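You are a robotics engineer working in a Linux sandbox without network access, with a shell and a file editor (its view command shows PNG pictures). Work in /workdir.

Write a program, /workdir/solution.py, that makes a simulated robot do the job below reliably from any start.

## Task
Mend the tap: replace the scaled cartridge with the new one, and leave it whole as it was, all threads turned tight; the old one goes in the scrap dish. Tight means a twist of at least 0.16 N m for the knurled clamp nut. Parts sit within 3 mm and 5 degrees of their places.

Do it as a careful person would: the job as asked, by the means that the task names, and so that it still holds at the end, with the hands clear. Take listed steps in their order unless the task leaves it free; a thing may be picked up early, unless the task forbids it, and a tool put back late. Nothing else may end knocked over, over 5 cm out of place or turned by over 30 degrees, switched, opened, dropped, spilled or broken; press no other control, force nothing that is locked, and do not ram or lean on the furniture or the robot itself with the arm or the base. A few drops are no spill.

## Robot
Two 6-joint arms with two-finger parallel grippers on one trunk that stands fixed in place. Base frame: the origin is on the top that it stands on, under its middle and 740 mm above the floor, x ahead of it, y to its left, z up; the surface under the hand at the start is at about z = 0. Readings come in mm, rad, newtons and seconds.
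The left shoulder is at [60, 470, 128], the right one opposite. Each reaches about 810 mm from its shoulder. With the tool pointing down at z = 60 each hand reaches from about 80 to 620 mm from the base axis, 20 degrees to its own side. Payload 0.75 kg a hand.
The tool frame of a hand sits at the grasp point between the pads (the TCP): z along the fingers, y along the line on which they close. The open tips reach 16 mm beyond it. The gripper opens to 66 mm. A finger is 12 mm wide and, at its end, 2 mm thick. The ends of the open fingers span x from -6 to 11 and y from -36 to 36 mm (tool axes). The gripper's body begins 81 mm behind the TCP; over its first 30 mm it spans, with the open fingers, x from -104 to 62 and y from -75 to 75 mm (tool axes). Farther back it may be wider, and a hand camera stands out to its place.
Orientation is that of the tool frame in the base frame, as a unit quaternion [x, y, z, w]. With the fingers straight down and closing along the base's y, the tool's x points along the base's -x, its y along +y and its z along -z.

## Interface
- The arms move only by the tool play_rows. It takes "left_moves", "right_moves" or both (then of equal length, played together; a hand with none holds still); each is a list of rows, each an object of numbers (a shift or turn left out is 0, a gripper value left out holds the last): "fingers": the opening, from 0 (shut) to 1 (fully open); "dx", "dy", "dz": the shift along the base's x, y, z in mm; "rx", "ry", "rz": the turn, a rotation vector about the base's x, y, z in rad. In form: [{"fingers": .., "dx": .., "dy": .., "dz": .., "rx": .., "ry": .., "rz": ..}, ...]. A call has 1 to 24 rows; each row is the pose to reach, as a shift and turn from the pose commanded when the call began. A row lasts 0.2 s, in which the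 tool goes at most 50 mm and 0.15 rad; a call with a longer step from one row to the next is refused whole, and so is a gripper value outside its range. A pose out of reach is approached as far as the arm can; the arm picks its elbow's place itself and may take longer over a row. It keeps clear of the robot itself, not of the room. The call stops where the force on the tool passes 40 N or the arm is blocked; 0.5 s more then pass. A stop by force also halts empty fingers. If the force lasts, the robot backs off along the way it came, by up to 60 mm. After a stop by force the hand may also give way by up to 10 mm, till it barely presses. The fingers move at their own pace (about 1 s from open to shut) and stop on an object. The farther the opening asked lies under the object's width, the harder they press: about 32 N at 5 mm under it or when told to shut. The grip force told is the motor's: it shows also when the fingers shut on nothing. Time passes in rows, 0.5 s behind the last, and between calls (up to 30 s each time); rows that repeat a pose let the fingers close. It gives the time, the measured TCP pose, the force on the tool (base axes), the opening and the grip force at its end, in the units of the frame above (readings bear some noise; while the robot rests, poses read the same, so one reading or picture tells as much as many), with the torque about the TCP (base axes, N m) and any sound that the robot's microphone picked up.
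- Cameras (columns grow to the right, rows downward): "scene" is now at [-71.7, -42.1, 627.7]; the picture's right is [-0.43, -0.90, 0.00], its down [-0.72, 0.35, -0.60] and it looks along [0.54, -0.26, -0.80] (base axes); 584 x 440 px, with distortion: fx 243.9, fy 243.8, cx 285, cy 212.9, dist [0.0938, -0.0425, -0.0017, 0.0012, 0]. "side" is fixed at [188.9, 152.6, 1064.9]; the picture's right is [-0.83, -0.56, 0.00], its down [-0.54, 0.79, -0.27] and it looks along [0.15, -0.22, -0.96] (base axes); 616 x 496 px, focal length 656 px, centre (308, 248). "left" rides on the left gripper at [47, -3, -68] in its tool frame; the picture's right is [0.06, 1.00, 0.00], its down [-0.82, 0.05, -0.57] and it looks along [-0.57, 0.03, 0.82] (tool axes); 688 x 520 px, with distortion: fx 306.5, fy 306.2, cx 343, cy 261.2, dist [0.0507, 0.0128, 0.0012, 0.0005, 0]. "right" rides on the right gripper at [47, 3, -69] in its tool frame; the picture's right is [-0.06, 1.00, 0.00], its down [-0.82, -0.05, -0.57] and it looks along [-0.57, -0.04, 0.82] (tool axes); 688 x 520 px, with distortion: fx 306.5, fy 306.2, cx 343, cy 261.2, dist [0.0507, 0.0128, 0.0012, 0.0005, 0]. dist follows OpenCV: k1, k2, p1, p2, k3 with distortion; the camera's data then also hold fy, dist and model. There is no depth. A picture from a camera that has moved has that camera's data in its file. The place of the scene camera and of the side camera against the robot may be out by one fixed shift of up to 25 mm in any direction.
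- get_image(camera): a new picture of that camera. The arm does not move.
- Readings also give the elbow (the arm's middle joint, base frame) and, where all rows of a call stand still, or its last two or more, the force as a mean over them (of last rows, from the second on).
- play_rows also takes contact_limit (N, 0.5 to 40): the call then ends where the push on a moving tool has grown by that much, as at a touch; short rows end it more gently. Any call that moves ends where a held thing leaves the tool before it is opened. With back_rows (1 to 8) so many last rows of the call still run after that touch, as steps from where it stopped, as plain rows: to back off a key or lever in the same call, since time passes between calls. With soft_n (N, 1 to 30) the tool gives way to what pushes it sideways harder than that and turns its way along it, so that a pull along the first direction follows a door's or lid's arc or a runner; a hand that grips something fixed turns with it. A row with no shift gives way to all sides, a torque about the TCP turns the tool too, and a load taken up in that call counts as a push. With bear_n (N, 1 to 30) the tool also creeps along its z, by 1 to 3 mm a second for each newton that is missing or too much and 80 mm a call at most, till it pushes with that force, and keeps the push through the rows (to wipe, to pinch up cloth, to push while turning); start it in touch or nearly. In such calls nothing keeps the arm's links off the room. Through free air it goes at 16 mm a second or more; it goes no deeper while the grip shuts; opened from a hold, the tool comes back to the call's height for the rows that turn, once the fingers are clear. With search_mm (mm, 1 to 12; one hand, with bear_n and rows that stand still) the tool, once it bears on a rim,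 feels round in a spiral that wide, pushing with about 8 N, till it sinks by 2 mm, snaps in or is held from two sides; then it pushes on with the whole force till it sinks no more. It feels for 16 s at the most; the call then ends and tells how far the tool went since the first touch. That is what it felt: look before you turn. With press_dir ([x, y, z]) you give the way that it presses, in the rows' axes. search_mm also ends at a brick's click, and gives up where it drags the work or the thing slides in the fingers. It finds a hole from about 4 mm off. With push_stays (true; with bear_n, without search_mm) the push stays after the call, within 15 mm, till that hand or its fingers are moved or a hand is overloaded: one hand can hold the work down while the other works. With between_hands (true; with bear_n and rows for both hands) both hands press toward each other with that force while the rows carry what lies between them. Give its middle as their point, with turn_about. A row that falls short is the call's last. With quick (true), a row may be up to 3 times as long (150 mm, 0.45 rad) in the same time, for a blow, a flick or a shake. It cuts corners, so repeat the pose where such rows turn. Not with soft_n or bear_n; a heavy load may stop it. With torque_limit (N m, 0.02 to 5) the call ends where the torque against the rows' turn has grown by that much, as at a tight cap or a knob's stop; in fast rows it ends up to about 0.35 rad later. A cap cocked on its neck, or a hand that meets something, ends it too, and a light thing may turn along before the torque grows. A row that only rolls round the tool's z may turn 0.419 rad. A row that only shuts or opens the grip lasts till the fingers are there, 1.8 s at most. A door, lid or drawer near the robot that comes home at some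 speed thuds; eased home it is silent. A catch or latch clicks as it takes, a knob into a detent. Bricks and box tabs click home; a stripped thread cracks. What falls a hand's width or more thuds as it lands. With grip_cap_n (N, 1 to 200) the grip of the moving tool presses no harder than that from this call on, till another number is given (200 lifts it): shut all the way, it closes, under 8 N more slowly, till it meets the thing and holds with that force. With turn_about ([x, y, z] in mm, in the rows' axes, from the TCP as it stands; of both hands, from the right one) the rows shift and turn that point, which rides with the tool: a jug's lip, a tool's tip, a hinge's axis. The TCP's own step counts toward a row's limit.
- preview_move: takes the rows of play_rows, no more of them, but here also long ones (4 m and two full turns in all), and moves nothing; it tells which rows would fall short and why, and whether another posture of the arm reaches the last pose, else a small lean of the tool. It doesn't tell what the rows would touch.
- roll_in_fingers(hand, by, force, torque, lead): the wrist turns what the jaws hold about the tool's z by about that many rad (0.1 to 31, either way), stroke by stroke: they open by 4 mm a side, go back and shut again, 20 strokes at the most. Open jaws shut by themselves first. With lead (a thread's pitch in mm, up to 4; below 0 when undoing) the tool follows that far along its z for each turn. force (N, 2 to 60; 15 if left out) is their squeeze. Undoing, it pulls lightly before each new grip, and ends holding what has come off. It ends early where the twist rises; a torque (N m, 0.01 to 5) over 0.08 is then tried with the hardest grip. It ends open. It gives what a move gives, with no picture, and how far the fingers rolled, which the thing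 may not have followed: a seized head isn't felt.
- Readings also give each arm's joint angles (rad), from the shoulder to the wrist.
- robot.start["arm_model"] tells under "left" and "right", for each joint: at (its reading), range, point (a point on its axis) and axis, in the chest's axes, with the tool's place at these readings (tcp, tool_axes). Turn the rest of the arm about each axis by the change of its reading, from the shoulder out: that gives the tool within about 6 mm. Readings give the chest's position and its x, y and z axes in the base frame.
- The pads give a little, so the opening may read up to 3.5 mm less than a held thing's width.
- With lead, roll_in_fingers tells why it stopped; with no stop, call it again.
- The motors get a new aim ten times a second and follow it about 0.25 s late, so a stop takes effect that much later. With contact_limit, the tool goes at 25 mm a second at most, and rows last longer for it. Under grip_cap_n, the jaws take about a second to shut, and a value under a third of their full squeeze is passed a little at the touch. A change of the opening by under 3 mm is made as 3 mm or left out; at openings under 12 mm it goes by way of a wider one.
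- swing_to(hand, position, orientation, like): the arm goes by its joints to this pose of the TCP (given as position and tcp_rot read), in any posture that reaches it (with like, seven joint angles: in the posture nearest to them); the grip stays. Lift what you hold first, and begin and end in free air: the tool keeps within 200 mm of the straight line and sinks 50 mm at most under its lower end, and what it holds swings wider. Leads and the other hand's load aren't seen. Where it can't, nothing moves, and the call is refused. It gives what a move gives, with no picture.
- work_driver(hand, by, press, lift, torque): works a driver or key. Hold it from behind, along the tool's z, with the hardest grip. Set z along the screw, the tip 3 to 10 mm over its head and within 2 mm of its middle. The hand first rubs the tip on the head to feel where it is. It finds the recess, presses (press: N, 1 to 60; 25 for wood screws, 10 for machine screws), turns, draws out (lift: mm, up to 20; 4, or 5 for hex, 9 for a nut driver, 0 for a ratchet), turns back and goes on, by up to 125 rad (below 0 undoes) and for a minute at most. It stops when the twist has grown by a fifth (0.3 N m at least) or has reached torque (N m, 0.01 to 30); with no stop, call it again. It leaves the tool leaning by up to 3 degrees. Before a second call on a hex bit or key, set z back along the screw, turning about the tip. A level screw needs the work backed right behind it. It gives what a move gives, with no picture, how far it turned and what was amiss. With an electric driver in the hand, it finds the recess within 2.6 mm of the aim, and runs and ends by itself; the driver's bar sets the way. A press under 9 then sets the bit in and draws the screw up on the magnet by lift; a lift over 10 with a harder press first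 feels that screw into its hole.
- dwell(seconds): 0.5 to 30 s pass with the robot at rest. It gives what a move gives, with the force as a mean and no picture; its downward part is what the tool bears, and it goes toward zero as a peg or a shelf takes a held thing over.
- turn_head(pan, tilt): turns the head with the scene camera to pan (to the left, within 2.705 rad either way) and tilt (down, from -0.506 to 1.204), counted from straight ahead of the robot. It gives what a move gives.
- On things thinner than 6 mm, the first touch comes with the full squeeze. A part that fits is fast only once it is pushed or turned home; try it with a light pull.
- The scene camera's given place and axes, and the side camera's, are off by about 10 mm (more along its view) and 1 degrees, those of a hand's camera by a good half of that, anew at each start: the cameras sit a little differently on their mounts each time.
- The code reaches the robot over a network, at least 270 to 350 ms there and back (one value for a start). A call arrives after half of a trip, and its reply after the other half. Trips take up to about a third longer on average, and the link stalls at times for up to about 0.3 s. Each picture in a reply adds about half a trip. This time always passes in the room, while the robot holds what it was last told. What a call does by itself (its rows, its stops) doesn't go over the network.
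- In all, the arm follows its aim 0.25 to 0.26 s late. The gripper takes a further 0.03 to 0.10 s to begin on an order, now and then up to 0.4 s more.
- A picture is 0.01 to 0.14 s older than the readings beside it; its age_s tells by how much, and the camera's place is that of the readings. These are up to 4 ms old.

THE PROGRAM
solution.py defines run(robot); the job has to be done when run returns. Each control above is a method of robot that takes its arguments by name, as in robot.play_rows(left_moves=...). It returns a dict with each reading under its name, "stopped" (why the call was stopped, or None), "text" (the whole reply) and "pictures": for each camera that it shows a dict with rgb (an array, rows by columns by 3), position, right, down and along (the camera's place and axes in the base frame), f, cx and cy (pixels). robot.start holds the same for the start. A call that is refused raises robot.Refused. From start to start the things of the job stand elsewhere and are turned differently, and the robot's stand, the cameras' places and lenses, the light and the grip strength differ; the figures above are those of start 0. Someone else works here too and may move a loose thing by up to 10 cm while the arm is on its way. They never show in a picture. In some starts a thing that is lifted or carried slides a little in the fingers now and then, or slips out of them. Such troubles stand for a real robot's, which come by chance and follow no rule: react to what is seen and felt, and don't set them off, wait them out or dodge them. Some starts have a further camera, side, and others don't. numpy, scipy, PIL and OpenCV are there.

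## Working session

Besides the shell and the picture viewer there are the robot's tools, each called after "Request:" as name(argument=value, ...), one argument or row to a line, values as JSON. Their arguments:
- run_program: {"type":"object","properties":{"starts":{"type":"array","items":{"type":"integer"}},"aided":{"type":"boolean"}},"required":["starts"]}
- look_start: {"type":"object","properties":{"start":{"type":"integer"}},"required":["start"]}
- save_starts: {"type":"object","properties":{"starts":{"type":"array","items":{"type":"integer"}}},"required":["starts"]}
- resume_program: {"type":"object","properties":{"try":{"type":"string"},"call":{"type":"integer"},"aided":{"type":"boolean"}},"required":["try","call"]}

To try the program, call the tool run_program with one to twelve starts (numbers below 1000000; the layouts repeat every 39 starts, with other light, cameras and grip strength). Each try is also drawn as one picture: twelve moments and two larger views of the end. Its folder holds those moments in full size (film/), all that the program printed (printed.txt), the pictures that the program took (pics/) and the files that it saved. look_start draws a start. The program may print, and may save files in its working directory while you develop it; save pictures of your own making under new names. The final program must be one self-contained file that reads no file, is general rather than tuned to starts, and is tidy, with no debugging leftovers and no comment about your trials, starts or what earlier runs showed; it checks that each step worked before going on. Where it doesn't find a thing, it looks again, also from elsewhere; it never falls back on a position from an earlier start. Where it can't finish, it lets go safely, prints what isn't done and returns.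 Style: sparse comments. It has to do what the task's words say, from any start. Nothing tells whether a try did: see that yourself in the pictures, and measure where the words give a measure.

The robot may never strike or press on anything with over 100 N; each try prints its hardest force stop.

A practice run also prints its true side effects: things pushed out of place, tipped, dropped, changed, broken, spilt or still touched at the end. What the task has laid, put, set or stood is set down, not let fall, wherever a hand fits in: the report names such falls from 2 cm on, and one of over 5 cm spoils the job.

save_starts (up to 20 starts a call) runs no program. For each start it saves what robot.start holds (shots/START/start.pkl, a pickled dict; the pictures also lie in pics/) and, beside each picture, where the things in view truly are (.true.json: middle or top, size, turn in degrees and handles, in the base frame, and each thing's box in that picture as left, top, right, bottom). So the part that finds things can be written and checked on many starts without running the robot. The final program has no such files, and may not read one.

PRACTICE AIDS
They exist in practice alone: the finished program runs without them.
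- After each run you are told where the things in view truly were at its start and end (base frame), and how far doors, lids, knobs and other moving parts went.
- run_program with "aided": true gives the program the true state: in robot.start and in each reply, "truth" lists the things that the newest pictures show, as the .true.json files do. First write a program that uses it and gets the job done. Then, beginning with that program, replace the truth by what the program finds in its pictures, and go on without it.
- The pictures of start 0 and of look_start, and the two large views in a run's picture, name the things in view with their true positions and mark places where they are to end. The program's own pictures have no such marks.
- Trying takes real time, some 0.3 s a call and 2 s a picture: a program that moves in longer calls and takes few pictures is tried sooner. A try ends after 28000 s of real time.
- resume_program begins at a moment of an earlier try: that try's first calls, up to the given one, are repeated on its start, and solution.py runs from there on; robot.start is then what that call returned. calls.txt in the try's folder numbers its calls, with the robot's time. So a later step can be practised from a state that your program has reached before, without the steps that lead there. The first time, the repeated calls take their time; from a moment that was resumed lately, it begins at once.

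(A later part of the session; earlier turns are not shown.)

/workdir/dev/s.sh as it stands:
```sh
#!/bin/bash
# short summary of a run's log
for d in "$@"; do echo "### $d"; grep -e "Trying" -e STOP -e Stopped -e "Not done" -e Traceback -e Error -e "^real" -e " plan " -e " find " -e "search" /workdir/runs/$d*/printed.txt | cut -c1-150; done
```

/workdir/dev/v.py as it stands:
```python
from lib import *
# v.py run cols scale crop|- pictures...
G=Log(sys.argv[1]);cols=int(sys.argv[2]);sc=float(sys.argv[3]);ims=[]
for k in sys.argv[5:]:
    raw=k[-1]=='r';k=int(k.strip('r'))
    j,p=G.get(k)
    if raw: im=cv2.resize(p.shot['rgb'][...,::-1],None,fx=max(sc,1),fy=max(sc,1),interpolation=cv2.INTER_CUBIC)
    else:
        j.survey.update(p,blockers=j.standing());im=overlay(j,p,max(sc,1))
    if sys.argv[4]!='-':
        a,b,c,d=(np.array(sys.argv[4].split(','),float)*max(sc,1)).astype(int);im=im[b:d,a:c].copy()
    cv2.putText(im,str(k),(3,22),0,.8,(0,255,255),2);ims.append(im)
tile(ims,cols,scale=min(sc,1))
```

```bash
cd /workdir && ls runs | tail -12 && ls -la runs/025_start59 | head -30 && du -sh runs shots; ls runs/*/log.pkl | wc -l; ls shots/3; wc -l src/*.py
```

```text
019_start1
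020_start2
020_start6
021_start6
022_start2
023_start39
023_start42
023_start67
024_start67
025_start44
025_start59
025_start78
total 33344
drwxr-xr-x  2 agent agent     4096 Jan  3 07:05 .
drwxr-xr-x 32 agent agent     4096 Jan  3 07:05 ..
-rw-r--r--  1 agent agent     7106 Jan  1  1970 calls.txt
-rw-r--r--  1 agent agent    23851 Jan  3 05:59 ck00_0.pkl
-rw-r--r--  1 agent agent    24170 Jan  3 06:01 ck01_39.pkl
-rw-r--r--  1 agent agent    24357 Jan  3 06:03 ck02_68.pkl
-rw-r--r--  1 agent agent    24360 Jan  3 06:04 ck03_91.pkl
-rw-r--r--  1 agent agent    24360 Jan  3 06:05 ck04_118.pkl
-rw-r--r--  1 agent agent    24360 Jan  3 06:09 ck05_191.pkl
-rw-r--r--  1 agent agent    24360 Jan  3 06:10 ck06_217.pkl
-rw-r--r--  1 agent agent    24360 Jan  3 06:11 ck07_243.pkl
-rw-r--r--  1 agent agent    24358 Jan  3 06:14 ck08_315.pkl
-rw-r--r--  1 agent agent    24358 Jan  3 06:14 ck08_329.pkl
-rw-r--r--  1 agent agent  1338588 Jan  1  1970 film.png
-rw-r--r--  1 agent agent 32421829 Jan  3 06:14 log.pkl
-rw-r--r--  1 agent agent    34954 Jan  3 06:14 printed.txt
-rw-r--r--  1 agent agent    80998 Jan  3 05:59 solution.py
487M	runs
211M	shots
17
pics
start.pkl
  311 src/a_base.py
  276 src/b_see.py
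  145 src/c_parts.py
   81 src/d_plan.py
  282 src/e_job.py
  460 src/f_job.py
 1555 total
```

```bash
cd /workdir && ls -la runs/*/log.pkl | awk '{print $5,$9}'; dev/s.sh 025_start78 025_start44 025_start59; cd dev; python3 v.py 025_start59 2 1 - 60r 61 62 62r
```

```text
4264760 runs/010_start0/log.pkl
3999553 runs/011_start0/log.pkl
3943659 runs/011_start10/log.pkl
3947969 runs/011_start22/log.pkl
21048486 runs/012_start1/log.pkl
4129508 runs/013_start1/log.pkl
32368720 runs/014_start1/log.pkl
24127974 runs/015_start1/log.pkl
3395457 runs/016_start1/log.pkl
4601602 runs/017_start1/log.pkl
25081478 runs/018_start1/log.pkl
4113550 runs/019_start1/log.pkl
3321532 runs/021_start6/log.pkl
25359136 runs/022_start2/log.pkl
33372774 runs/023_start39/log.pkl
2861998 runs/024_start67/log.pkl
32421829 runs/025_start59/log.pkl
### 025_start78
   0 p0   == 0 find the things t 0 real 0
   6 p2      search 74 100 [321.52 -71.3 ] [333.   -44.     1.43]
   8 p3      search 59 100 [321.24 -72.07] [330.  -50.    1.5]
  23 p10     search 81 100 [325.86 -70.11] [312.   -53.     7.78]
  25 p11     search 73 100 [326.66 -69.61] [327.   -47.     7.72]
  37 p17    find dish (np.float32(0.6144948), array([ 288., -200.,    0.])) (np.float64(1.0), np.float64(1.0))
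  37 p17    find new cartridge 0.56 [447.03  86.99]
  37 p17   plan lever park right [56.47  0.  ] [ 469.54 -202.82    8.  ]
  61 p22   plan shroud park right [71.72  4.  ] [452.97 -53.13   8.  ]
  85 p27   plan limiter ring park right [11.47  0.  ] [ 409.01 -173.41    8.  ]
 153 p38   plan clamp nut park right [71.56  0.  ] [242.07  65.08   8.  ]
 175 p43   plan thrust collar park right [41.45 16.  ] [286.69 110.54   8.  ]
 197 p48   plan old cartridge scrap right [56.56  0.  ] [ 288. -200.   12.]
 213 p52    find dish (np.float32(0.37847114), array([ 288., -200.,    0.])) (np.float64(0.75), np.float64(1.0))
 222 p53   plan new cartridge fit_on left [-44.71  21.  ] [327.15 -65.4   98.  ]
 282 p58     STOP stopped in row 3 (left hand): the force on the tool passed its limit at 40 N (the readings are from after the stop); the commanded p
 309 p59     STOP stopped in row 3 (left hand): the force on the tool passed its limit at 44 N (the readings are from after the stop); the commanded p
 315 p60   plan thrust collar fit_on left [-87.91  21.  ] [325.81 -62.46 134.  ]
 353 p66   plan clamp nut fit_on right [71.41  0.  ] [325.85 -64.3  104.  ]
Trying again: the clamp nut isn't in its place
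 463 p80   plan limiter ring fit_on right [10.3  0. ] [325.18 -65.77 149.  ]
 487 p85   plan shroud fit_on right [61.49  4.  ] [324.62 -65.27  98.  ]
 489 p86     search 3 52 [466.93 -61.45] [588.    52.     7.86]
 497 p89     search 38 76 [325.44 -65.8 ] [327.   -41.     7.79]
 516 p91   plan lever fit_on right [63.17  0.  ] [325.09 -65.76 160.  ]
real 1639 cpu 52 calls 549 pics 96 t 1003
### 025_start44
   0 p0   == 0 find the things t 0 real 0
   6 p2      search 71 85 [357.61  13.61] [363.    37.     1.09]
   8 p3      search 58 100 [377.09   3.71] [363.    43.     1.14]
  24 p10     search 74 100 [365.41   7.7 ] [363.     7.     7.43]
  26 p11     search 40 100 [360.42  10.85] [396.    31.     5.91]
  28 p12     search 80 100 [361.74  10.1 ] [381.    28.     7.52]
  39 p17    find dish (np.float32(0.61280847), array([ 270., -176.,    0.])) (np.float64(1.0), np.float64(1.0))
  39 p17    find new cartridge 0.59 [ 448.45 -145.81]
  39 p17   plan lever park left [-86.6   8. ] [219.11 100.89   8.  ]
  67 p22   plan shroud park left [-56.49   8.  ] [351.61 223.98   8.  ]
  89 p27   plan limiter ring park left [-71.57   4.  ] [457.37 196.84   8.  ]
 155 p38   plan clamp nut park left [-56.81   8.  ] [245.65 282.73   8.  ]
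 176 p43   plan thrust collar park left [-56.67   4.  ] [425.72 301.8    8.  ]
 201 p48   plan old cartridge scrap right [73.71 12.  ] [ 270. -176.   12.]
 222 p52    find dish (np.float32(0.37788954), array([ 273. , -173. ,    0.1])) (np.float64(0.9090908874164928), np.float64(0.9166666666666666))
 231 p53   plan new cartridge fit_on right [39.86 12.  ] [356.67  18.49  98.  ]
 263 p58   plan thrust collar fit_on left [-24.66   4.  ] [354.83  14.86 134.  ]
 297 p64   plan clamp nut fit_on left [-45.08   8.  ] [355.39  17.49 104.  ]
 383 p77     search 33 64 [347.38  18.28] [360.    31.     7.43]
 383 p77   plan limiter ring fit_on left [-64.5   4. ] [354.28  17.05 149.  ]
 416 p82   plan shroud fit_on left [-40.15   8.  ] [347.29  18.51  98.  ]
 460 p88   plan lever fit_on left [-96.63   4.  ] [345.49  19.11 160.  ]
real 1398 cpu 50 calls 490 pics 93 t 886
### 025_start59
   0 p0   == 0 find the things t 0 real 0
   6 p2      search 72 100 [282.07 -16.8 ] [279.    -5.     1.11]
   8 p3      search 76 100 [278.36 -19.61] [288.     4.     1.17]
  24 p10     search 70 89 [274.97 -21.38] [267.    -2.     7.54]
  26 p11     search 75 100 [275.85 -21.02] [279.     1.     7.41]
  39 p17    find dish (np.float32(0.6006957), array([ 255., -188.,    0.])) (np.float64(1.0), np.float64(1.0))
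  39 p17    find new cartridge 0.64 [ 359.82 -166.21]
  39 p17   plan lever park left [-81.26   4.  ] [250.37 179.95   8.  ]
  68 p22   plan shroud park right [64.21  0.  ] [438.88 -65.24   8.  ]
  83 p26     search 11 26 [277.71 -23.63] [273.    19.     5.95]
  91 p27   plan limiter ring park left [-66.18   4.  ] [384.84 146.28   8.  ]
 168 p38   plan clamp nut park right [94.27  0.  ] [ 448.87 -230.68    8.  ]
 191 p43   plan thrust collar park left [-66.4   4. ] [372.83 251.68   8.  ]
 217 p48   plan old cartridge scrap right [64.33  0.  ] [ 255. -188.   12.]
 234 p52    find dish (np.float32(0.39097595), array([ 255., -191.,    0.])) (np.float64(0.75), np.float64(1.0))
 243 p53   plan new cartridge fit_on right [45.39  0.  ] [276.44 -20.83  98.  ]
 309 p59     STOP stopped in row 3 (right hand): the force on the tool passed its limit at 40 N (the readings are from after the stop); the commanded 
 315 p60   plan thrust collar fit_on left [-34.93   4.  ] [275.92 -22.96 134.  ]
 321 p62    find thrust collar 0.67 [510.48 235.58]
Trying again: the fingers missed the thrust collar
Stopped: no hand can carry the thrust collar
Not done: fit the thrust collar; fit the clamp nut; fit the limiter ring; fit the shroud; fit the lever
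real 900 cpu 35 calls 330 pics 62 t 648
```

View /workdir/dev/m.png

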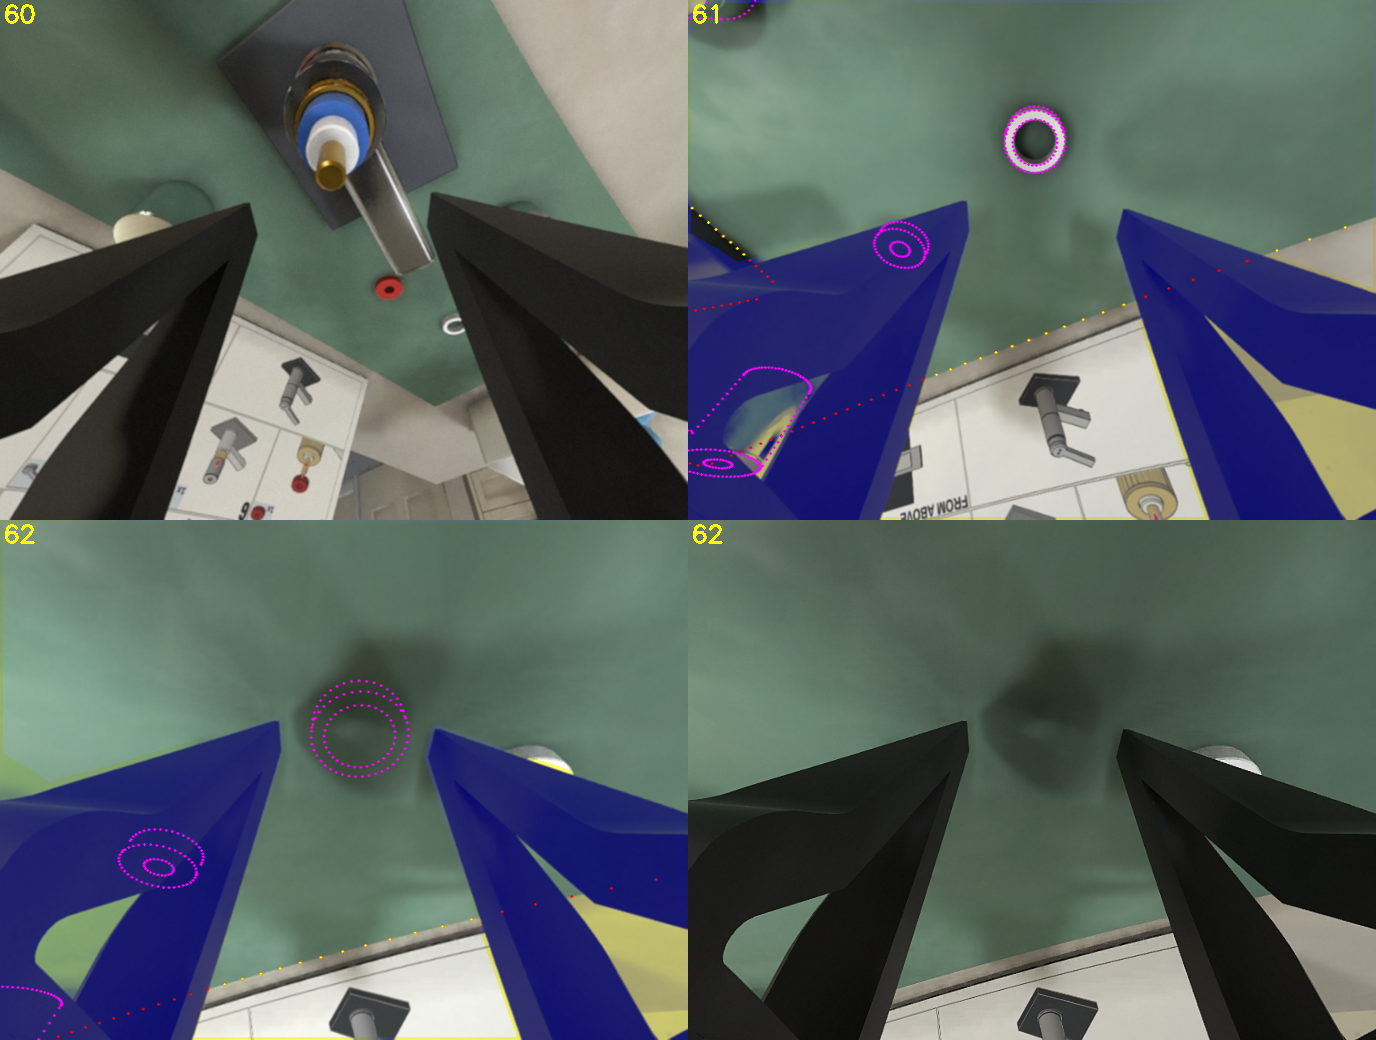

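```bash
cd /workdir && sed -n '/== 7 fit the new/,/== 8 fit/p' runs/025_start78/printed.txt | grep -v -e settle -e "in hand" | cut -c1-150 | awk '!/measure/ || NR>25' | head -100
```

```text
 222 p53  == 7 fit the new cartridge t 436 real 643
 222 p53   plan new cartridge fit_on left [-44.71  21.  ] [327.15 -65.4   98.  ]
 225 p54     look 37 37 [326.94 -66.56] 84.57 [ 0.44  0.79  0.89  0.07  0.49 -0.21]
 229 p55     look 17 17 [327.29 -66.54] 84.69 [ 0.56  1.04  0.94  0.05  0.47 -0.13]
 230 p55     grip 28.3 33.2
 232 p56     look 35 36 [326.91 -66.73] 84.57 [0.26 0.03 0.18 0.44 0.12 0.16]
 234 p57     look 13 13 [326.73 -66.12] 84.4 [ 0.67 -0.63 -0.72  0.98 -0.58  0.48]
 239 p57        drive lag 3.79 res -2.6 went 0.21 miss [-0.84  0.94] z 163.77 F [  6.3 -17.3   2.9] 28.3 
 240 p57        drive lag 2.4 res -2.37 went 8.39 miss [-0.47  0.48] z 155.38 F [  9.3 -21.2   3.9] 28.3 
 241 p57        drive lag 6.38 res -0.03 went 0.02 miss [-0.46  0.34] z 155.36 F [  7.3 -18.1   5.7] 28.3 
 242 p57        drive lag 13.28 res 4.25 went 0.1 miss [-0.48  0.21] z 155.26 F [  4.9 -13.    9.2] 28.3 
 243 p57        drive lag 20.27 res 2.24 went 0.01 miss [-0.57  0.07] z 155.26 F [  5.2 -10.7   6.7] 28.3 
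 244 p57        drive lag 26.96 res 6.98 went 0.31 miss [-0.7  -0.08] z 154.94 F [  7.3 -16.1  12.8] 28.3 
 245 p57        drive lag 33.92 res 8.85 went 0.04 miss [-0.56 -0.36] z 154.9 F [ 5.1 -9.5 13.5] 28.3 
 246 p57        drive lag 39.03 res 12.4 went 1.89 miss [ 0.08 -1.08] z 153.01 F [  7.9 -15.1  18.4] 28.3 
 247 p57        drive lag 41.52 res 10.27 went 1.01 miss [ 0.54 -1.92] z 152.0 F [ 2.8 -3.  13.7] 28.3 
 248 p57        drive lag 44.84 res 16.9 went 3.68 miss [ 0.63 -1.76] z 148.32 F [  5.2 -11.6  22.3] 28.2 
 249 p57        drive lag 47.44 res 17.56 went 0.9 miss [ 0.18 -1.88] z 147.42 F [  6.2 -10.6  22.9] 28.2 
 250 p57        drive lag 48.73 res 17.41 went 2.21 miss [ 0.28 -1.5 ] z 145.21 F [  6.4 -13.4  23.2] 28.2 
 251 p57        drive lag 49.74 res 17.07 went 2.5 miss [ 0.17 -1.36] z 142.72 F [  6.1 -12.2  22.6] 28.2 
 252 p57        drive lag 52.76 res 21.29 went 0.48 miss [ 0.14 -1.44] z 142.24 F [  6.8 -11.4  27. ] 28.2 
 253 p57        drive lag 56.22 res 17.45 went 0.04 miss [ 0.25 -1.22] z 142.2 F [ 3.5 -2.  21.2] 28.2 
 254 p57        drive lag 59.64 res 18.53 went 0.08 miss [ 0.26 -1.26] z 142.12 F [-3.1 12.3 19.6] 28.2 
 258 p58     look 23 23 [326.48 -65.83] 84.32 [-0.09 -0.47 -0.75  0.6  -0.74  0.64]
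 258 p58     measure new cartridge outline 0.64 colour 0.77 [0.   0.   1.37] tilt [-1.77  4.34] spin 0.0 at [326.48 -65.83 100.5 ]
 265 p58        drive lag 2.03 res -2.95 went 1.97 miss [ 0.64 -2.26] z 155.85 F [  7.2 -17.4   2.5] 23.1 
 266 p58        drive lag 5.33 res -2.0 went 0.7 miss [ 0.08 -1.63] z 155.15 F [  6.2 -15.5   3.1] 23.1 
 267 p58        drive lag 11.33 res 0.41 went 1.0 miss [-0.14 -1.48] z 154.15 F [ 0.9 -5.7  3.6] 23.3 
 268 p58        drive lag 18.22 res 5.98 went 0.11 miss [-0.34 -1.47] z 154.04 F [  3.6 -11.4  10.7] 23.4 
 269 p58        drive lag 25.26 res 5.78 went -0.04 miss [-0.38 -1.63] z 154.08 F [ 1.8 -4.6  9.2] 23.1 
 270 p58        drive lag 32.3 res 10.25 went -0.04 miss [-0.37 -1.66] z 154.12 F [  5.6 -10.8  15.3] 23.1 
 271 p58        drive lag 39.25 res 13.12 went 0.05 miss [-0.37 -1.85] z 154.07 F [  6.3 -12.5  18.7] 23.1 
 272 p58        drive lag 46.22 res 12.41 went 0.03 miss [-0.5  -1.87] z 154.04 F [ 1.6 -0.1 15.5] 23.0 
 273 p58        drive lag 52.99 res 19.72 went 0.23 miss [-0.63 -2.03] z 153.81 F [  7.8 -15.2  26.3] 23.0 
 274 p58        drive lag 56.4 res 16.91 went 0.1 miss [-0.73 -2.13] z 153.72 F [ 4.8 -7.6 21.8] 23.0 
 275 p58        drive lag 59.67 res 21.28 went 0.22 miss [-0.56 -2.26] z 153.49 F [ 10.4 -17.9  28.6] 22.9 
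 276 p58        drive lag 63.08 res 17.36 went 0.1 miss [-0.52 -2.52] z 153.4 F [ 2.1  0.5 20.7] 22.9 
 277 p58        drive lag 66.43 res 19.84 went 0.15 miss [-0.55 -2.58] z 153.25 F [ 6.3 -7.5 25. ] 22.9 
 278 p58        drive lag 69.83 res 21.34 went 0.1 miss [-0.45 -2.79] z 153.15 F [ 4.2 -3.7 25.8] 22.9 
 279 p58        drive lag 73.33 res 25.29 went -0.0 miss [-0.45 -2.79] z 153.15 F [ 5.  -4.5 30.2] 22.9 
 280 p58        drive lag 76.73 res 22.97 went 0.09 miss [-0.31 -2.97] z 153.05 F [ 2.2  0.9 26.6] 22.8 
 281 p58        drive lag 80.13 res 24.61 went 0.1 miss [-0.12 -3.11] z 152.95 F [ 3.8 -1.1 28.8] 22.8 
 282 p58     STOP stopped in row 3 (left hand): the force on the tool passed its limit at 40 N (the readings are from after the stop); the commanded p
 282 p58        drive lag inf res 1.33 went -0.27 miss [ 0.52 -3.12] z 153.22 F [ 3.  -7.3  5. ] 22.9 
 288 p59     look 16 16 [325.93 -65.35] 84.42 [-0.08 -0.61 -0.69  0.22 -0.53  0.25]
 288 p59     measure new cartridge outline 0.65 colour 0.77 [0.   0.   0.58] tilt [-0.86  4.71] spin 0.0 at [325.93 -65.35  99.83]
 294 p59        drive lag 0.0 res 2.03 went 4.63 miss [ 0.1  -4.27] z 153.36 F [ 2.5 -6.5  5.6] 23.3 
 295 p59        drive lag 4.48 res 5.92 went -0.48 miss [-0.95 -1.86] z 153.84 F [ 2.7 -5.9  9.7] 23.5 
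 296 p59        drive lag 11.4 res 8.07 went 0.08 miss [-1.53 -1.58] z 153.76 F [-0.4  3.7 10.2] 23.5 
 297 p59        drive lag 18.34 res 11.08 went 0.06 miss [-1.63 -1.67] z 153.7 F [ 3.2 -6.4 15.4] 23.3 
 298 p59        drive lag 25.41 res 13.8 went -0.07 miss [-1.58 -1.79] z 153.77 F [ 4.  -7.7 18.6] 23.1 
 299 p59        drive lag 32.45 res 14.27 went -0.04 miss [-1.8  -1.75] z 153.81 F [ 3.2 -2.6 18.2] 23.0 
 300 p59        drive lag 35.89 res 12.66 went 0.06 miss [-1.43 -2.15] z 153.75 F [-0.1  7.  14.6] 22.9 
 301 p59        drive lag 42.9 res 20.71 went -0.01 miss [-1.41 -2.07] z 153.76 F [ 1.2  2.1 24.2] 23.1 
 302 p59        drive lag 46.4 res 18.08 went 0.0 miss [-1.37 -2.33] z 153.76 F [ 4.4 -3.3 22.5] 22.8 
 303 p59        drive lag 49.91 res 23.62 went -0.01 miss [-1.39 -2.33] z 153.77 F [ 5.3 -6.7 29.1] 23.0 
 304 p59        drive lag 53.21 res 24.65 went 0.19 miss [-1.16 -2.5 ] z 153.58 F [ 5.2 -9.7 30.7] 22.9 
 305 p59        drive lag 56.7 res 24.08 went 0.01 miss [-1.07 -2.65] z 153.57 F [ 3.8 -2.6 28.8] 22.8 
 306 p59        drive lag 60.2 res 26.08 went 0.0 miss [-0.93 -2.81] z 153.57 F [  9.1 -14.4  33.3] 22.8 
 307 p59        drive lag 63.7 res 26.82 went 0.01 miss [-0.92 -3.02] z 153.56 F [ 6.4 -8.4 32.9] 22.6 
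 308 p59        drive lag 67.12 res 27.43 went 0.07 miss [-0.95 -2.96] z 153.49 F [ 7.  -9.6 33.8] 22.5 
 309 p59     STOP stopped in row 3 (left hand): the force on the tool passed its limit at 44 N (the readings are from after the stop); the commanded p
 309 p59        drive lag inf res 0.76 went -0.3 miss [-0.32 -2.69] z 153.78 F [-1.   1.2  2.7] 23.1 
 315 p60     look 18 18 [325.58 -64.73] 84.41 [-0.06 -0.5  -0.86  0.6  -0.79  0.59]
 315 p60     measure new cartridge outline 0.63 colour 0.77 [0.   0.   0.58] tilt [-0.47  4.56] spin 0.0 at [325.58 -64.73  99.5 ]
 315 p60     measure new cartridge outline 0.62 colour 0.77 [0. 0. 0.] tilt [0.37 3.61] spin 0.0 at [325.58 -64.73  98.  ]
 315 p60     stem 0.62 [0.37 3.61]
 315 p60  == 8 fit the thrust collar t 588 real 894
```

```bash
cd /workdir && sed -n '/== 9 fit/,/== 10 fit/p' runs/025_start78/printed.txt | grep -v -e settle -e "in hand" | cut -c1-150 | sed -n '14,40p'; echo; sed -n '/== 9 fit/,/== 11 fit/p' runs/025_start44/printed.txt | grep -v -e settle -e "in hand" -e drive | cut -c1-150 | sed -n '18,75p'; grep "look" runs/025_start44/printed.txt | awk 'NR>33{printf "%s:%s/%s %s %s %s %s | ", $2,$4,$5,$6,$7,$8,$9}' | cut -c1-3600
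```

```text
 370 p70     measure clamp nut outline 0.65 colour 1.0 [ 0.04  0.08 -0.06] tilt [-0.03 -0.23] spin 0.0 at [324.5  -64.85 178.41]
 370 p70     measure clamp nut outline 0.65 colour 1.0 [ 0.03  0.08 -0.05] tilt [-0.03 -0.23] spin 0.0 at [324.48 -64.85 178.42]
 373 p71     look 41 42 [325.85 -65.5 ] 84.3 [-0.62  0.31 -0.13 -0.57 -0.39 -0.03]
 373 p71     measure clamp nut outline 0.6 colour 1.0 [-0.29 -0.79  0.78] tilt [0.13 0.09] spin 0.0 at [325.01 -65.53 127.79]
 373 p71     measure clamp nut outline 0.62 colour 1.0 [-0.   -0.02 -0.23] tilt [0.35 0.76] spin 0.0 at [325.01 -65.55 127.56]
 373 p71     measure clamp nut outline 0.62 colour 1.0 [0. 0. 0.] tilt [0.35 0.76] spin 0.0 at [325.01 -65.55 127.56]
 377 p71        drive lag 1.72 res 0.41 went 2.28 miss [-0.5   0.32] z 149.16 F [2.  2.9 3.2] 44.6 
 378 p71        drive lag 2.04 res 0.75 went 3.68 miss [-0.51  0.19] z 145.48 F [0.8 2.5 3.3] 44.6 
 379 p71        drive lag 3.83 res 4.94 went 2.22 miss [-0.36 -0.01] z 143.26 F [3.2 5.4 8.3] 44.5 
 380 p71        drive lag 7.06 res 7.71 went 0.26 miss [-0.39 -0.49] z 143.0 F [ 1.9  3.2 10.5] 44.5 
 384 p72     look 66 66 [325.9  -65.31] 84.32 [-0.66 -0.02 -0.12 -0.6  -0.11  0.08]
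 384 p72     measure clamp nut outline 0.61 colour 1.0 [-0.05 -0.84  0.22] tilt [0. 0.] spin 0.0 at [326.18 -65.66 111.22]
Trying again: the clamp nut isn't in its place
 385 p72  == 9 fit the clamp nut t 713 real 1086
 387 p73     look 66 66 [325.73 -65.56] 84.29 [-0.55  0.2  -0.08 -0.55 -0.2  -0.01]
 387 p73     measure clamp nut outline 0.63 colour 1.0 [-0.19  0.23  0.  ] tilt [0. 0.] spin 0.0 at [325.82 -65.67 111.22]
 390 p74     look 40 40 [325.73 -65.36] 84.26 [-0.64  0.37 -0.04 -0.56 -0.24 -0.04]
 390 p74     measure clamp nut outline 0.58 colour 1.0 [-0.05 -0.24  0.  ] tilt [0. 0.] spin 0.0 at [325.77 -65.71 111.22]
 393 p75     look 36 36 [326.23 -64.33] 84.41 [ 0.01 -0.27  0.15 -0.04  0.39 -0.09]
 393 p75     measure clamp nut outline 0.53 colour 1.0 [-0.29  0.09  0.04] tilt [0. 0.] spin 0.0 at [325.99 -64.6  111.25]
 395 p75     grip 44.3 16.0 [-0.15 -0.03 -0.01]
 396 p75        drive lag 2.45 res 1.5 went 0.55 miss [-0.42 -0.3 ] z 134.72 F [-4.3 -6.6  1.8] 44.1 
 397 p75     turn -0.93 [-0.13 -0.12  0.05] [-3.5 -5.6  3.9] 44.1 134.94
 398 p75     turn 0.93 [-0.13 -0.01  0.03] [2.7 2.8 6.1] 43.9 133.96
 399 p75     turn 2.79 [-0.01 -0.19  0.05] [ 0.9 -1.5  3.5] 43.9 132.03
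 403 p76     look 34 34 [326.25 -64.12] 84.39 [ 0.15 -0.72 -0.16  0.07  0.39 -0.11]
 403 p76     measure clamp nut outline 0.67 colour 1.0 [ 0.    0.79 -2.01] tilt [0. 0.] spin 0.0 at [326.01 -63.59 109.25]

 312 p69     measure clamp nut outline 0.65 colour 1.0 [ 0.04 -0.01  0.06] tilt [ 0.22 -0.01] spin 0.0 at [354.67  17.54 127.13]
 312 p69     measure clamp nut outline 0.65 colour 1.0 [ 0.06 -0.06  0.02] tilt [ 0.22 -0.01] spin 0.0 at [354.69  17.5  127.09]
 323 p70     look 32 32 [355.41  18.35] 68.14 [-0.44 -0.36 -0.18 -0.54  0.09 -0.13]
 323 p70     measure clamp nut outline 0.64 colour 1.0 [-0.17 -0.06 -0.06] tilt [0. 0.] spin 0.0 at [354.89  18.33 108.77]
 323 p70     measure clamp nut outline 0.64 colour 1.0 [ 0.02 -0.02  0.  ] tilt [0. 0.] spin 0.0 at [354.9   18.31 108.6 ]
 323 p70     stem 0.59 [-0.79  0.  ]
 325 p71     look 35 35 [355.59  18.28] 68.2 [-0.19 -0.43 -0.19 -0.22  0.11 -0.06]
 325 p71     measure clamp nut outline 0.65 colour 1.0 [0.14 0.05 0.  ] tilt [0. 0.] spin 0.0 at [355.23  18.29 108.6 ]
 327 p72     look 20 20 [355.44  18.42] 68.08 [-0.13 -0.06 -0.07 -0.05 -0.03  0.03]
 327 p72     measure clamp nut outline 0.63 colour 1.0 [-0.27 -0.26  0.  ] tilt [0. 0.] spin 0.0 at [354.8   18.18 108.6 ]
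 331 p73     look 56 56 [355.7  17.2] 68.07 [-0.52  0.04 -0.15 -0.15 -0.41  0.26]
 331 p73     measure clamp nut outline 0.69 colour 0.89 [ 0.54 -0.23  0.8 ] tilt [0. 0.] spin 0.0 at [355.6   16.73 109.4 ]
 336 p73     grip 44.0 15.7 [-0.11 -0.24 -0.05]
 338 p73     turn -0.94 [ 0.06 -0.05  0.06] [-0.6 -0.4 -3. ] 44.0 137.38
 339 p73     turn 0.92 [0.02 0.33 0.04] [ 5.4 -7.2 -0.8] 44.0 137.21
 340 p73     turn 2.79 [-0.28  0.1   0.04] [ 2.4 -4.6 -0.4] 44.0 136.8
 344 p74     look 55 55 [355.3   16.89] 67.95 [ 0.22 -0.42  0.06  0.49  0.48  0.28]
 344 p74     measure clamp nut outline 0.7 colour 0.9 [-0.16  0.19 -1.47] tilt [0. 0.] spin 0.0 at [355.04  16.61 107.93]
 345 p74     grip 45.1 15.5 [-0.39  0.03  0.  ]
 347 p74     turn -0.94 [-0.13 -0.09  0.08] [ 2.2 -3.3  0.1] 45.1 137.75
 348 p74     turn 0.92 [-0.12  0.11  0.05] [-2.8  3.9 -0.2] 44.8 137.86
 349 p74     turn 2.79 [-0.17 -0.14  0.08] [ 1.9 -1.8 -1.1] 44.8 137.73
 353 p75     look 55 55 [355.01  17.09] 67.81 [ 0.19 -0.58 -0.12  0.35  0.35  0.26]
 353 p75     measure clamp nut outline 0.7 colour 0.89 [ 0.16  0.17 -1.59] tilt [0. 0.] spin 0.0 at [354.91  16.98 106.34]
 354 p75     grip 45.4 15.9 [ 0.17 -0.17 -0.07]
 356 p75     turn -0.94 [-0.28 -0.07  0.07] [-8.1 12.1 -8.5] 45.4 138.93
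 357 p75     turn 0.92 [-0.04  0.29  0.07] [-2.   2.5 -1.9] 45.4 139.05
 358 p75     turn 2.79 [0.06 0.17 0.07] [-1.   0.3 -3.7] 45.4 139.3
 362 p76     look 56 56 [354.99  17.05] 67.81 [ 0.35 -0.09  0.07  0.43  0.16  0.07]
 362 p76     measure clamp nut outline 0.73 colour 0.89 [-0.17  0.06 -1.45] tilt [0. 0.] spin 0.0 at [354.72  17.   104.89]
 366 p76     grip 44.0 16.3 [ 0.2   0.23 -0.01]
 368 p76     turn -2.1 [-0.32 -0.12  0.09] [-5.8 10.3 -6.5] 44.0 138.45
 369 p76     turn -1.4 [-0.06  0.    0.07] [-3.1  2.2 -2.8] 44.0 138.16
 370 p76     turn -0.73 [ 0.21 -0.05  0.32] [  5.7 -11.7  -0.3] 44.0 138.13
 372 p76     turn -0.69 [-0.27 -0.17  0.34] [-3.1  1.4 -2.2] 43.7 138.13
 373 p76     turn -0.65 [-0.47 -0.33  0.38] [-9.8 11.7 -7.5] 43.7 138.29
 374 p76     turn -0.61 [-0.45  0.03  0.37] [-3.4  0.9 -3. ] 43.7 138.26
 375 p76     turn -0.59 [-0.3   0.03  0.6 ] [-1.  -3.2 -0.4] 43.7 138.27
 383 p77     look 10 35 [353.34  17.32] 67.73 [-0.28 -0.25 -0.17 -0.15  0.01  0.01]
 383 p77     search 33 64 [347.38  18.28] [360.    31.     7.43]
 383 p77     measure clamp nut outline 0.37 colour 1.0 [-5.15 -2.53 -6.44] tilt [0. 0.] spin 0.0 at [349.58  14.47  98.44]
 383 p77     stem 0.27 [2.36 1.01]
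 383 p77  == 10 fit the limiter ring t 705 real 1096
 383 p77   plan limiter ring fit_on left [-64.5   4. ] [354.28  17.05 149.  ]
 385 p78     look 10 22 [353.37  16.91] 67.58 [-0.03  0.54  0.29 -0.57  0.12 -0.27]
 385 p78     measure limiter ring outline 0.74 colour 1.0 [-0.49  0.58  0.  ] tilt [0. 0.] spin 0.0 at [456.42 197.83   8.  ]
 388 p79     look 0 1 [353.2   16.55] 67.6 [ 0.12  0.35  0.29 -0.21  0.13 -0.15]
 388 p79     measure limiter ring outline 0.66 colour 1.0 [-0.    0.13  0.  ] tilt [0. 0.] spin 0.0 at [456.41 197.96   8.  ]
 390 p79     grip 28.6 22.8
 392 p80     look 19 22 [349.43  16.71] 65.39 [-0.23  0.27  0.12 -0.06 -0.01  0.14]
 392 p80     measure limiter ring outline 0.68 colour 1.0 [ 0.39 -0.87 -0.91] tilt [ 0.26 -0.3 ] spin 0.0 at [455.92 197.56  82.89]
 392 p80     measure limiter ring outline 0.69 colour 1.0 [-0.2   0.46  0.53] tilt [ 0.68 -1.17] spin 0.0 at [455.72 198.02  83.42]
 392 p80     measure limiter ring outline 0.69 colour 1.0 [-0.23  0.48  0.59] tilt [ 0.64 -1.1 ] spin 0.0 at [455.69 198.04  83.47]
 394 p81     look 39 41 [347.47  18.02] 63.94 [-0.66 -0.08 -0.23 -0.28 -0.27  0.4 ]
 394 p81     measure limiter ring outline 0.67 colour 1.0 [0.07 0.11 0.13] tilt [-0.24  0.33] spin 0.0 at [348.91  16.68 185.85]
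 394 p81     measure limiter ring outline 0.68 colour 1.0 [-0.28  0.73  0.7 ] tilt [ 0.43 -1.44] spin 0.0 at [348.63  17.41 186.56]
 394 p81     measure limiter ring outline 0.68 colour 1.0 [-0.29  0.77  0.82] tilt [ 0.39 -1.34] spin 0.0 at [348.61  17.45 186.67]
 416 p82     look 39 40 [347.29  18.51] 63.93 [-0.57 -0.29 -0.59 -0.46 -0.67  0.12]
p24:20/20 [358.79 16.93] 69.41 [-0.36 | p25:36/37 [358.79 16.56] 69.39 [-0.58 | p26:1/1 [359.17 16.53] 69.19 [0.22 | p27:25/31 [359.01 17.29] 69.66 [ | p28:41/42 [358.87 17.08] 69.38 [-0.21 | p29:41/41 [358.63 17.14] 69.35 [-0.09 | p30:41/42 [358.93 16.71] 69.35 [-0.1 | p31:31/31 [359.18 15.94] 69.39 [0.17 | p32:35/39 [359.1 16.08] 69.37 [0.26 | p33:35/35 [358.79 17.34] 69.31 [-0.29 | p34:19/19 [358.84 17.59] 69.29 [-0.04 | p35:51/60 [359.24 16.62] 69.36 [ | p36:50/53 [357.21 16.95] 68.3 [ | p37:50/55 [356.75 17.1 ] 68.24 | p38:48/58 [356.6 17.34] 68.13 [ | p39:34/34 [356.03 18.11] 68.19 [-0.21 | p40:21/21 [355.99 18.39] 68.24 [-0.2 | p41:42/42 [356.03 18.11] 68.17 [-0.3 | p42:36/39 [356.9 18.44] 68.18 [ | p43:78/83 [357.55 17.69] 68.15 [ | p44:43/43 [356.34 18.27] 68.19 [-0.45 | p45:36/36 [356.13 18.61] 68.29 [-0.22 | p46:47/47 [356.13 18.39] 68.19 [-0.29 | p47:6/7 [356.8 17.8] 67.98 [ | p48:2/2 [356.65 17.89] 68.01 [ | p49:52/56 [356.26 15.97] 68.15 [-0.62 | p50:34/38 [356.32 15.87] 68.12 [-0.97 | p51:40/43 [356.48 15.92] 68.23 [-0.88 | p52:36/37 [356.24 16.65] 68.21 [0.23 | p53:83/84 [356.67 18.49] 68.18 [-0.23 | p54:19/25 [358.65 16.8 ] 68.57 | p55:7/10 [358.65 17.52] 68.76 [-0.63 | p56:23/34 [359.11 16.84] 68.39 [ | p57:43/43 [356.03 16.64] 68.18 [-0.74 | p58:50/52 [355.64 15.84] 68.17 [-0.31 | p59:7/14 [355.62 15.29] 68.01 [ | p60:0/0 [355.62 15.31] 68.01 [ | p61:5/12 [355.55 15.2 ] 68.14 | p62:50/50 [355.58 17.22] 68.12 [0.12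 | p63:49/49 [355.19 17.81] 68.15 [-0.39 | p64:53/53 [355.39 17.49] 68.15 [-0.16 | p65:56/58 [356.02 17.52] 68.06 [ | p66:59/59 [356.55 17.31] 68.0 [ | p67:28/31 [355.99 18.03] 68.16 [ | p68:36/36 [355.5 18.02] 68.13 [-0.3 | p69:21/21 [355.34 18.38] 68.0 [-0.27 | p70:32/32 [355.41 18.35] 68.14 [-0.44 | p71:35/35 [355.59 18.28] 68.2 [-0.19 | p72:20/20 [355.44 18.42] 68.08 [-0.13 | p73:56/56 [355.7 17.2] 68.07 [-0.52 | p74:55/55 [355.3 16.89] 67.95 [ | p75:55/55 [355.01 17.09] 67.81 [ | p76:56/56 [354.99 17.05] 67.81 [ | p77:10/35 [353.34 17.32] 67.73 [-0.28 | p78:10/22 [353.37 16.91] 67.58 [-0.03 | p79:0/1 [353.2 16.55] 67.6 [ | p80:19/22 [349.43 16.71] 65.39 [-0.23 | p81:39/41 [347.47 18.02] 63.94 [-0.66 | p82:39/40 [347.29 18.51] 63.93 [-0.57 | p83:34/48 [347.79 17.57] 64.07 [ | p84:19/25 [347.13 17.26] 64.06 [-0. | p85:41/41 [347.76 17.17] 64.02 [ | p86:27/27 [347.24 17.75] 63.79 [-0.65 | p87:28/28 [346.95 18.07] 63.83 [-0.33 | p88:25/25 [347.11 18.34] 63.82 [-0.42 | p89:36/37 [348.43 18.39] 63.77 [-0.11 | p90:14/14 [348.95 18.51] 63.91 [ | p91:21/24 [348.54 18.59] 63.87 [ | p92:19/19 [347.85 18.42] 63.87 [ | p93:20/20 [347.42 18.68] 63.74 [-0.15 | 
```

```bash
cd /workdir && ls && ls src dev runs | head -100 && wc -l src/*.py dev/wrap.py && cat dev/build.sh dev/wrap.py dev/s.sh
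```

```text
__pycache__
dev
pics
runs
shots
solution.py
src
start0
dev:
D.pkl
all.py
an1.py
an2.py
an3.py
an4.py
an5.py
an6.py
base.py
build.sh
circ.py
circ2.py
col.py
e1.py
ed.py
ih.py
kin.py
lag.py
lag2.py
lag3.py
lib.py
m.png
m1.png
mkck.py
mont.py
s.sh
stiff.py
stiff2.py
stiff3.py
stiff4.py
stiff5.py
stiff6.py
stiff7.py
t1.py
t10.py
t11.py
t12.py
t2.py
t3.py
t4.py
t5.py
t6.py
t7.py
t8.py
t9.py
tab.py
v.py
vis0.py
wrap.py
x1.py
x2.py
x3.py
x4.py

runs:
003_start0
004_start0
005_start0
006_start0
007_start0
008_start0
009_start0
010_start0
011_start0
011_start10
011_start22
012_start1
013_start1
014_start1
015_start1
016_start1
017_start1
018_start1
019_start1
020_start2
020_start6
021_start6
022_start2
023_start39
023_start42
023_start67
024_start67
025_start44
025_start59
025_start78

src:
a_base.py
b_see.py
c_parts.py
d_plan.py
e_job.py
f_job.py
  311 src/a_base.py
  276 src/b_see.py
  145 src/c_parts.py
   81 src/d_plan.py
  282 src/e_job.py
  460 src/f_job.py
   73 dev/wrap.py
 1628 total
#!/bin/bash
# build.sh [checkpoint] [experiment.py]  -> dev build of solution.py
cd /workdir
cat src/*.py dev/wrap.py > solution.py
echo "RESUME = '${1:+/workdir/$1}'" >> solution.py
[ -n "$2" ] && cat $2 >> solution.py
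python3 -m py_compile solution.py && wc -l solution.py


import pickle as _pk, time as _tm, traceback as _tb, os as _os, io as _io
class _Rec:
    def __init__(s, robot):
        s._r = robot; s.start = robot.start; s.Refused = robot.Refused; s.log = []; s.t = robot.start.get('t', 0); s.npic = 0; s.truth = {}; s.now = {}; s.n0 = 0; s.job = None; s.pics = []
        s._tr(robot.start)
    def _tr(s, r):
        if r.get('truth'): s.now = {t['name']: t for t in r['truth'] if 'centre' in t}
    def __getattr__(s, name):
        def f(**k):
            r = getattr(s._r, name)(**k); s._tr(r); s.t = r.get('t', s.t)
            d = dict(r)
            if r.get('pictures'):
                s.npic += 1
                d['pictures'] = {c: {a: (cv2.imencode('.png', b)[1] if a == 'rgb' else b) for a, b in p.items()} for c, p in r['pictures'].items()}
                d['state'] = _dumps(s.job)
            s.log.append((name, k, d))
            return r
        return f
def _dumps(o):
    class P(_pk.Pickler):
        def persistent_id(s, x):
            if isinstance(x, _Rec): return 'REC'
            if isinstance(x, Picture): return 'NONE'
            if isinstance(x, type) and globals().get(x.__name__) is x and x.__name__ in ('Job', 'Arm', 'Survey', 'Part'): return x.__name__
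    b = _io.BytesIO(); P(b).dump(o); return b.getvalue()
def _loads(b):
    class U(_pk.Unpickler):
        def persistent_load(s, x): return None if x == 'NONE' else globals().get(x)
    return U(_io.BytesIO(b)).load()
def dbg(*a):
    print(f'{REC.n0 + len(REC.log):4d} p{REC.npic:<3d}', *[np.round(x, 2) if isinstance(x, (float, np.floating)) else x for x in a])
TN = {'tap': 'mixer tap body', 'lever': 'tap lever', 'shroud': 'chrome shroud', 'limiter ring': 'heat limiter ring', 'clamp nut': 'knurled clamp nut', 'old cartridge': 'scaled cartridge'}
def tru(*parts):
    for p in parts:
        t = REC.now.get(TN.get(p.name, p.name))
        if t:
            c = np.array(t['centre'][:2]); a = np.radians(t['yaw'])
            c = c + {'tap': 32.5, 'lever': 36}.get(p.name, 0) * np.array([np.cos(a), np.sin(a)])
            dbg('      T', p.name, c.round(1), 'z', t['foot_top_z'], 'yaw', t['yaw'], 'tilt', t['tilt'])
_steps = Job.steps
def _wrapped(job):
    REC.job = job
    def mk(i, name, step):
        def f():
            dbg('==', i, name, 't', round(REC.t), 'real', round(_tm.time() - T0))
            open(f'ck{i:02d}_{REC.n0 + len(REC.log)}.pkl', 'wb').write(_dumps((job, REC.n0 + len(REC.log), i, REC.truth)))
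            return step()
        return f
    return [(name, mk(i, name, step)) for i, (name, step) in enumerate(_steps(job))][FIRST:LAST]
Job.steps = _wrapped
_run = run
FIRST, LAST = 0, None
def run(robot):
    np.set_printoptions(precision=2, suppress=True, linewidth=200)
    global REC, T0, FIRST
    REC = _Rec(robot); T0 = _tm.time()
    if robot.start.get('t', 0) > 0 and RESUME:
        got = _loads(open(RESUME, 'rb').read())
        job, REC.n0, FIRST, REC.truth = (_loads(got[1]), got[2], got[3], {}) if got[0] == 'state' else got
        fresh = {p.name: p for p in make_parts()}
        for p in job.parts:
            for k, v in fresh[p.name].__dict__.items():
                if k not in ('on_tap', 'pose') and not (k == 'lost' and hasattr(p, k)): setattr(p, k, v)
        for a in job.arms: a.heard = getattr(a, 'heard', '')
        def init(s, robot):
            s.around = None; s.__dict__.update(job.__dict__)
        Job.__init__ = init
    try: _run(REC)
    except Exception: print(_tb.format_exc())
    print('real', round(_tm.time() - T0), 'cpu', round(_tm.process_time()), 'calls', len(REC.log), 'pics', REC.npic, 't', round(REC.t))
    _pk.dump((robot.start, REC.log), open('log.pkl', 'wb'))
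#!/bin/bash
# short summary of a run's log
for d in "$@"; do echo "### $d"; grep -e "Trying" -e STOP -e Stopped -e "Not done" -e Traceback -e Error -e "^real" -e " plan " -e " find " -e "search" /workdir/runs/$d*/printed.txt | cut -c1-150; done
```

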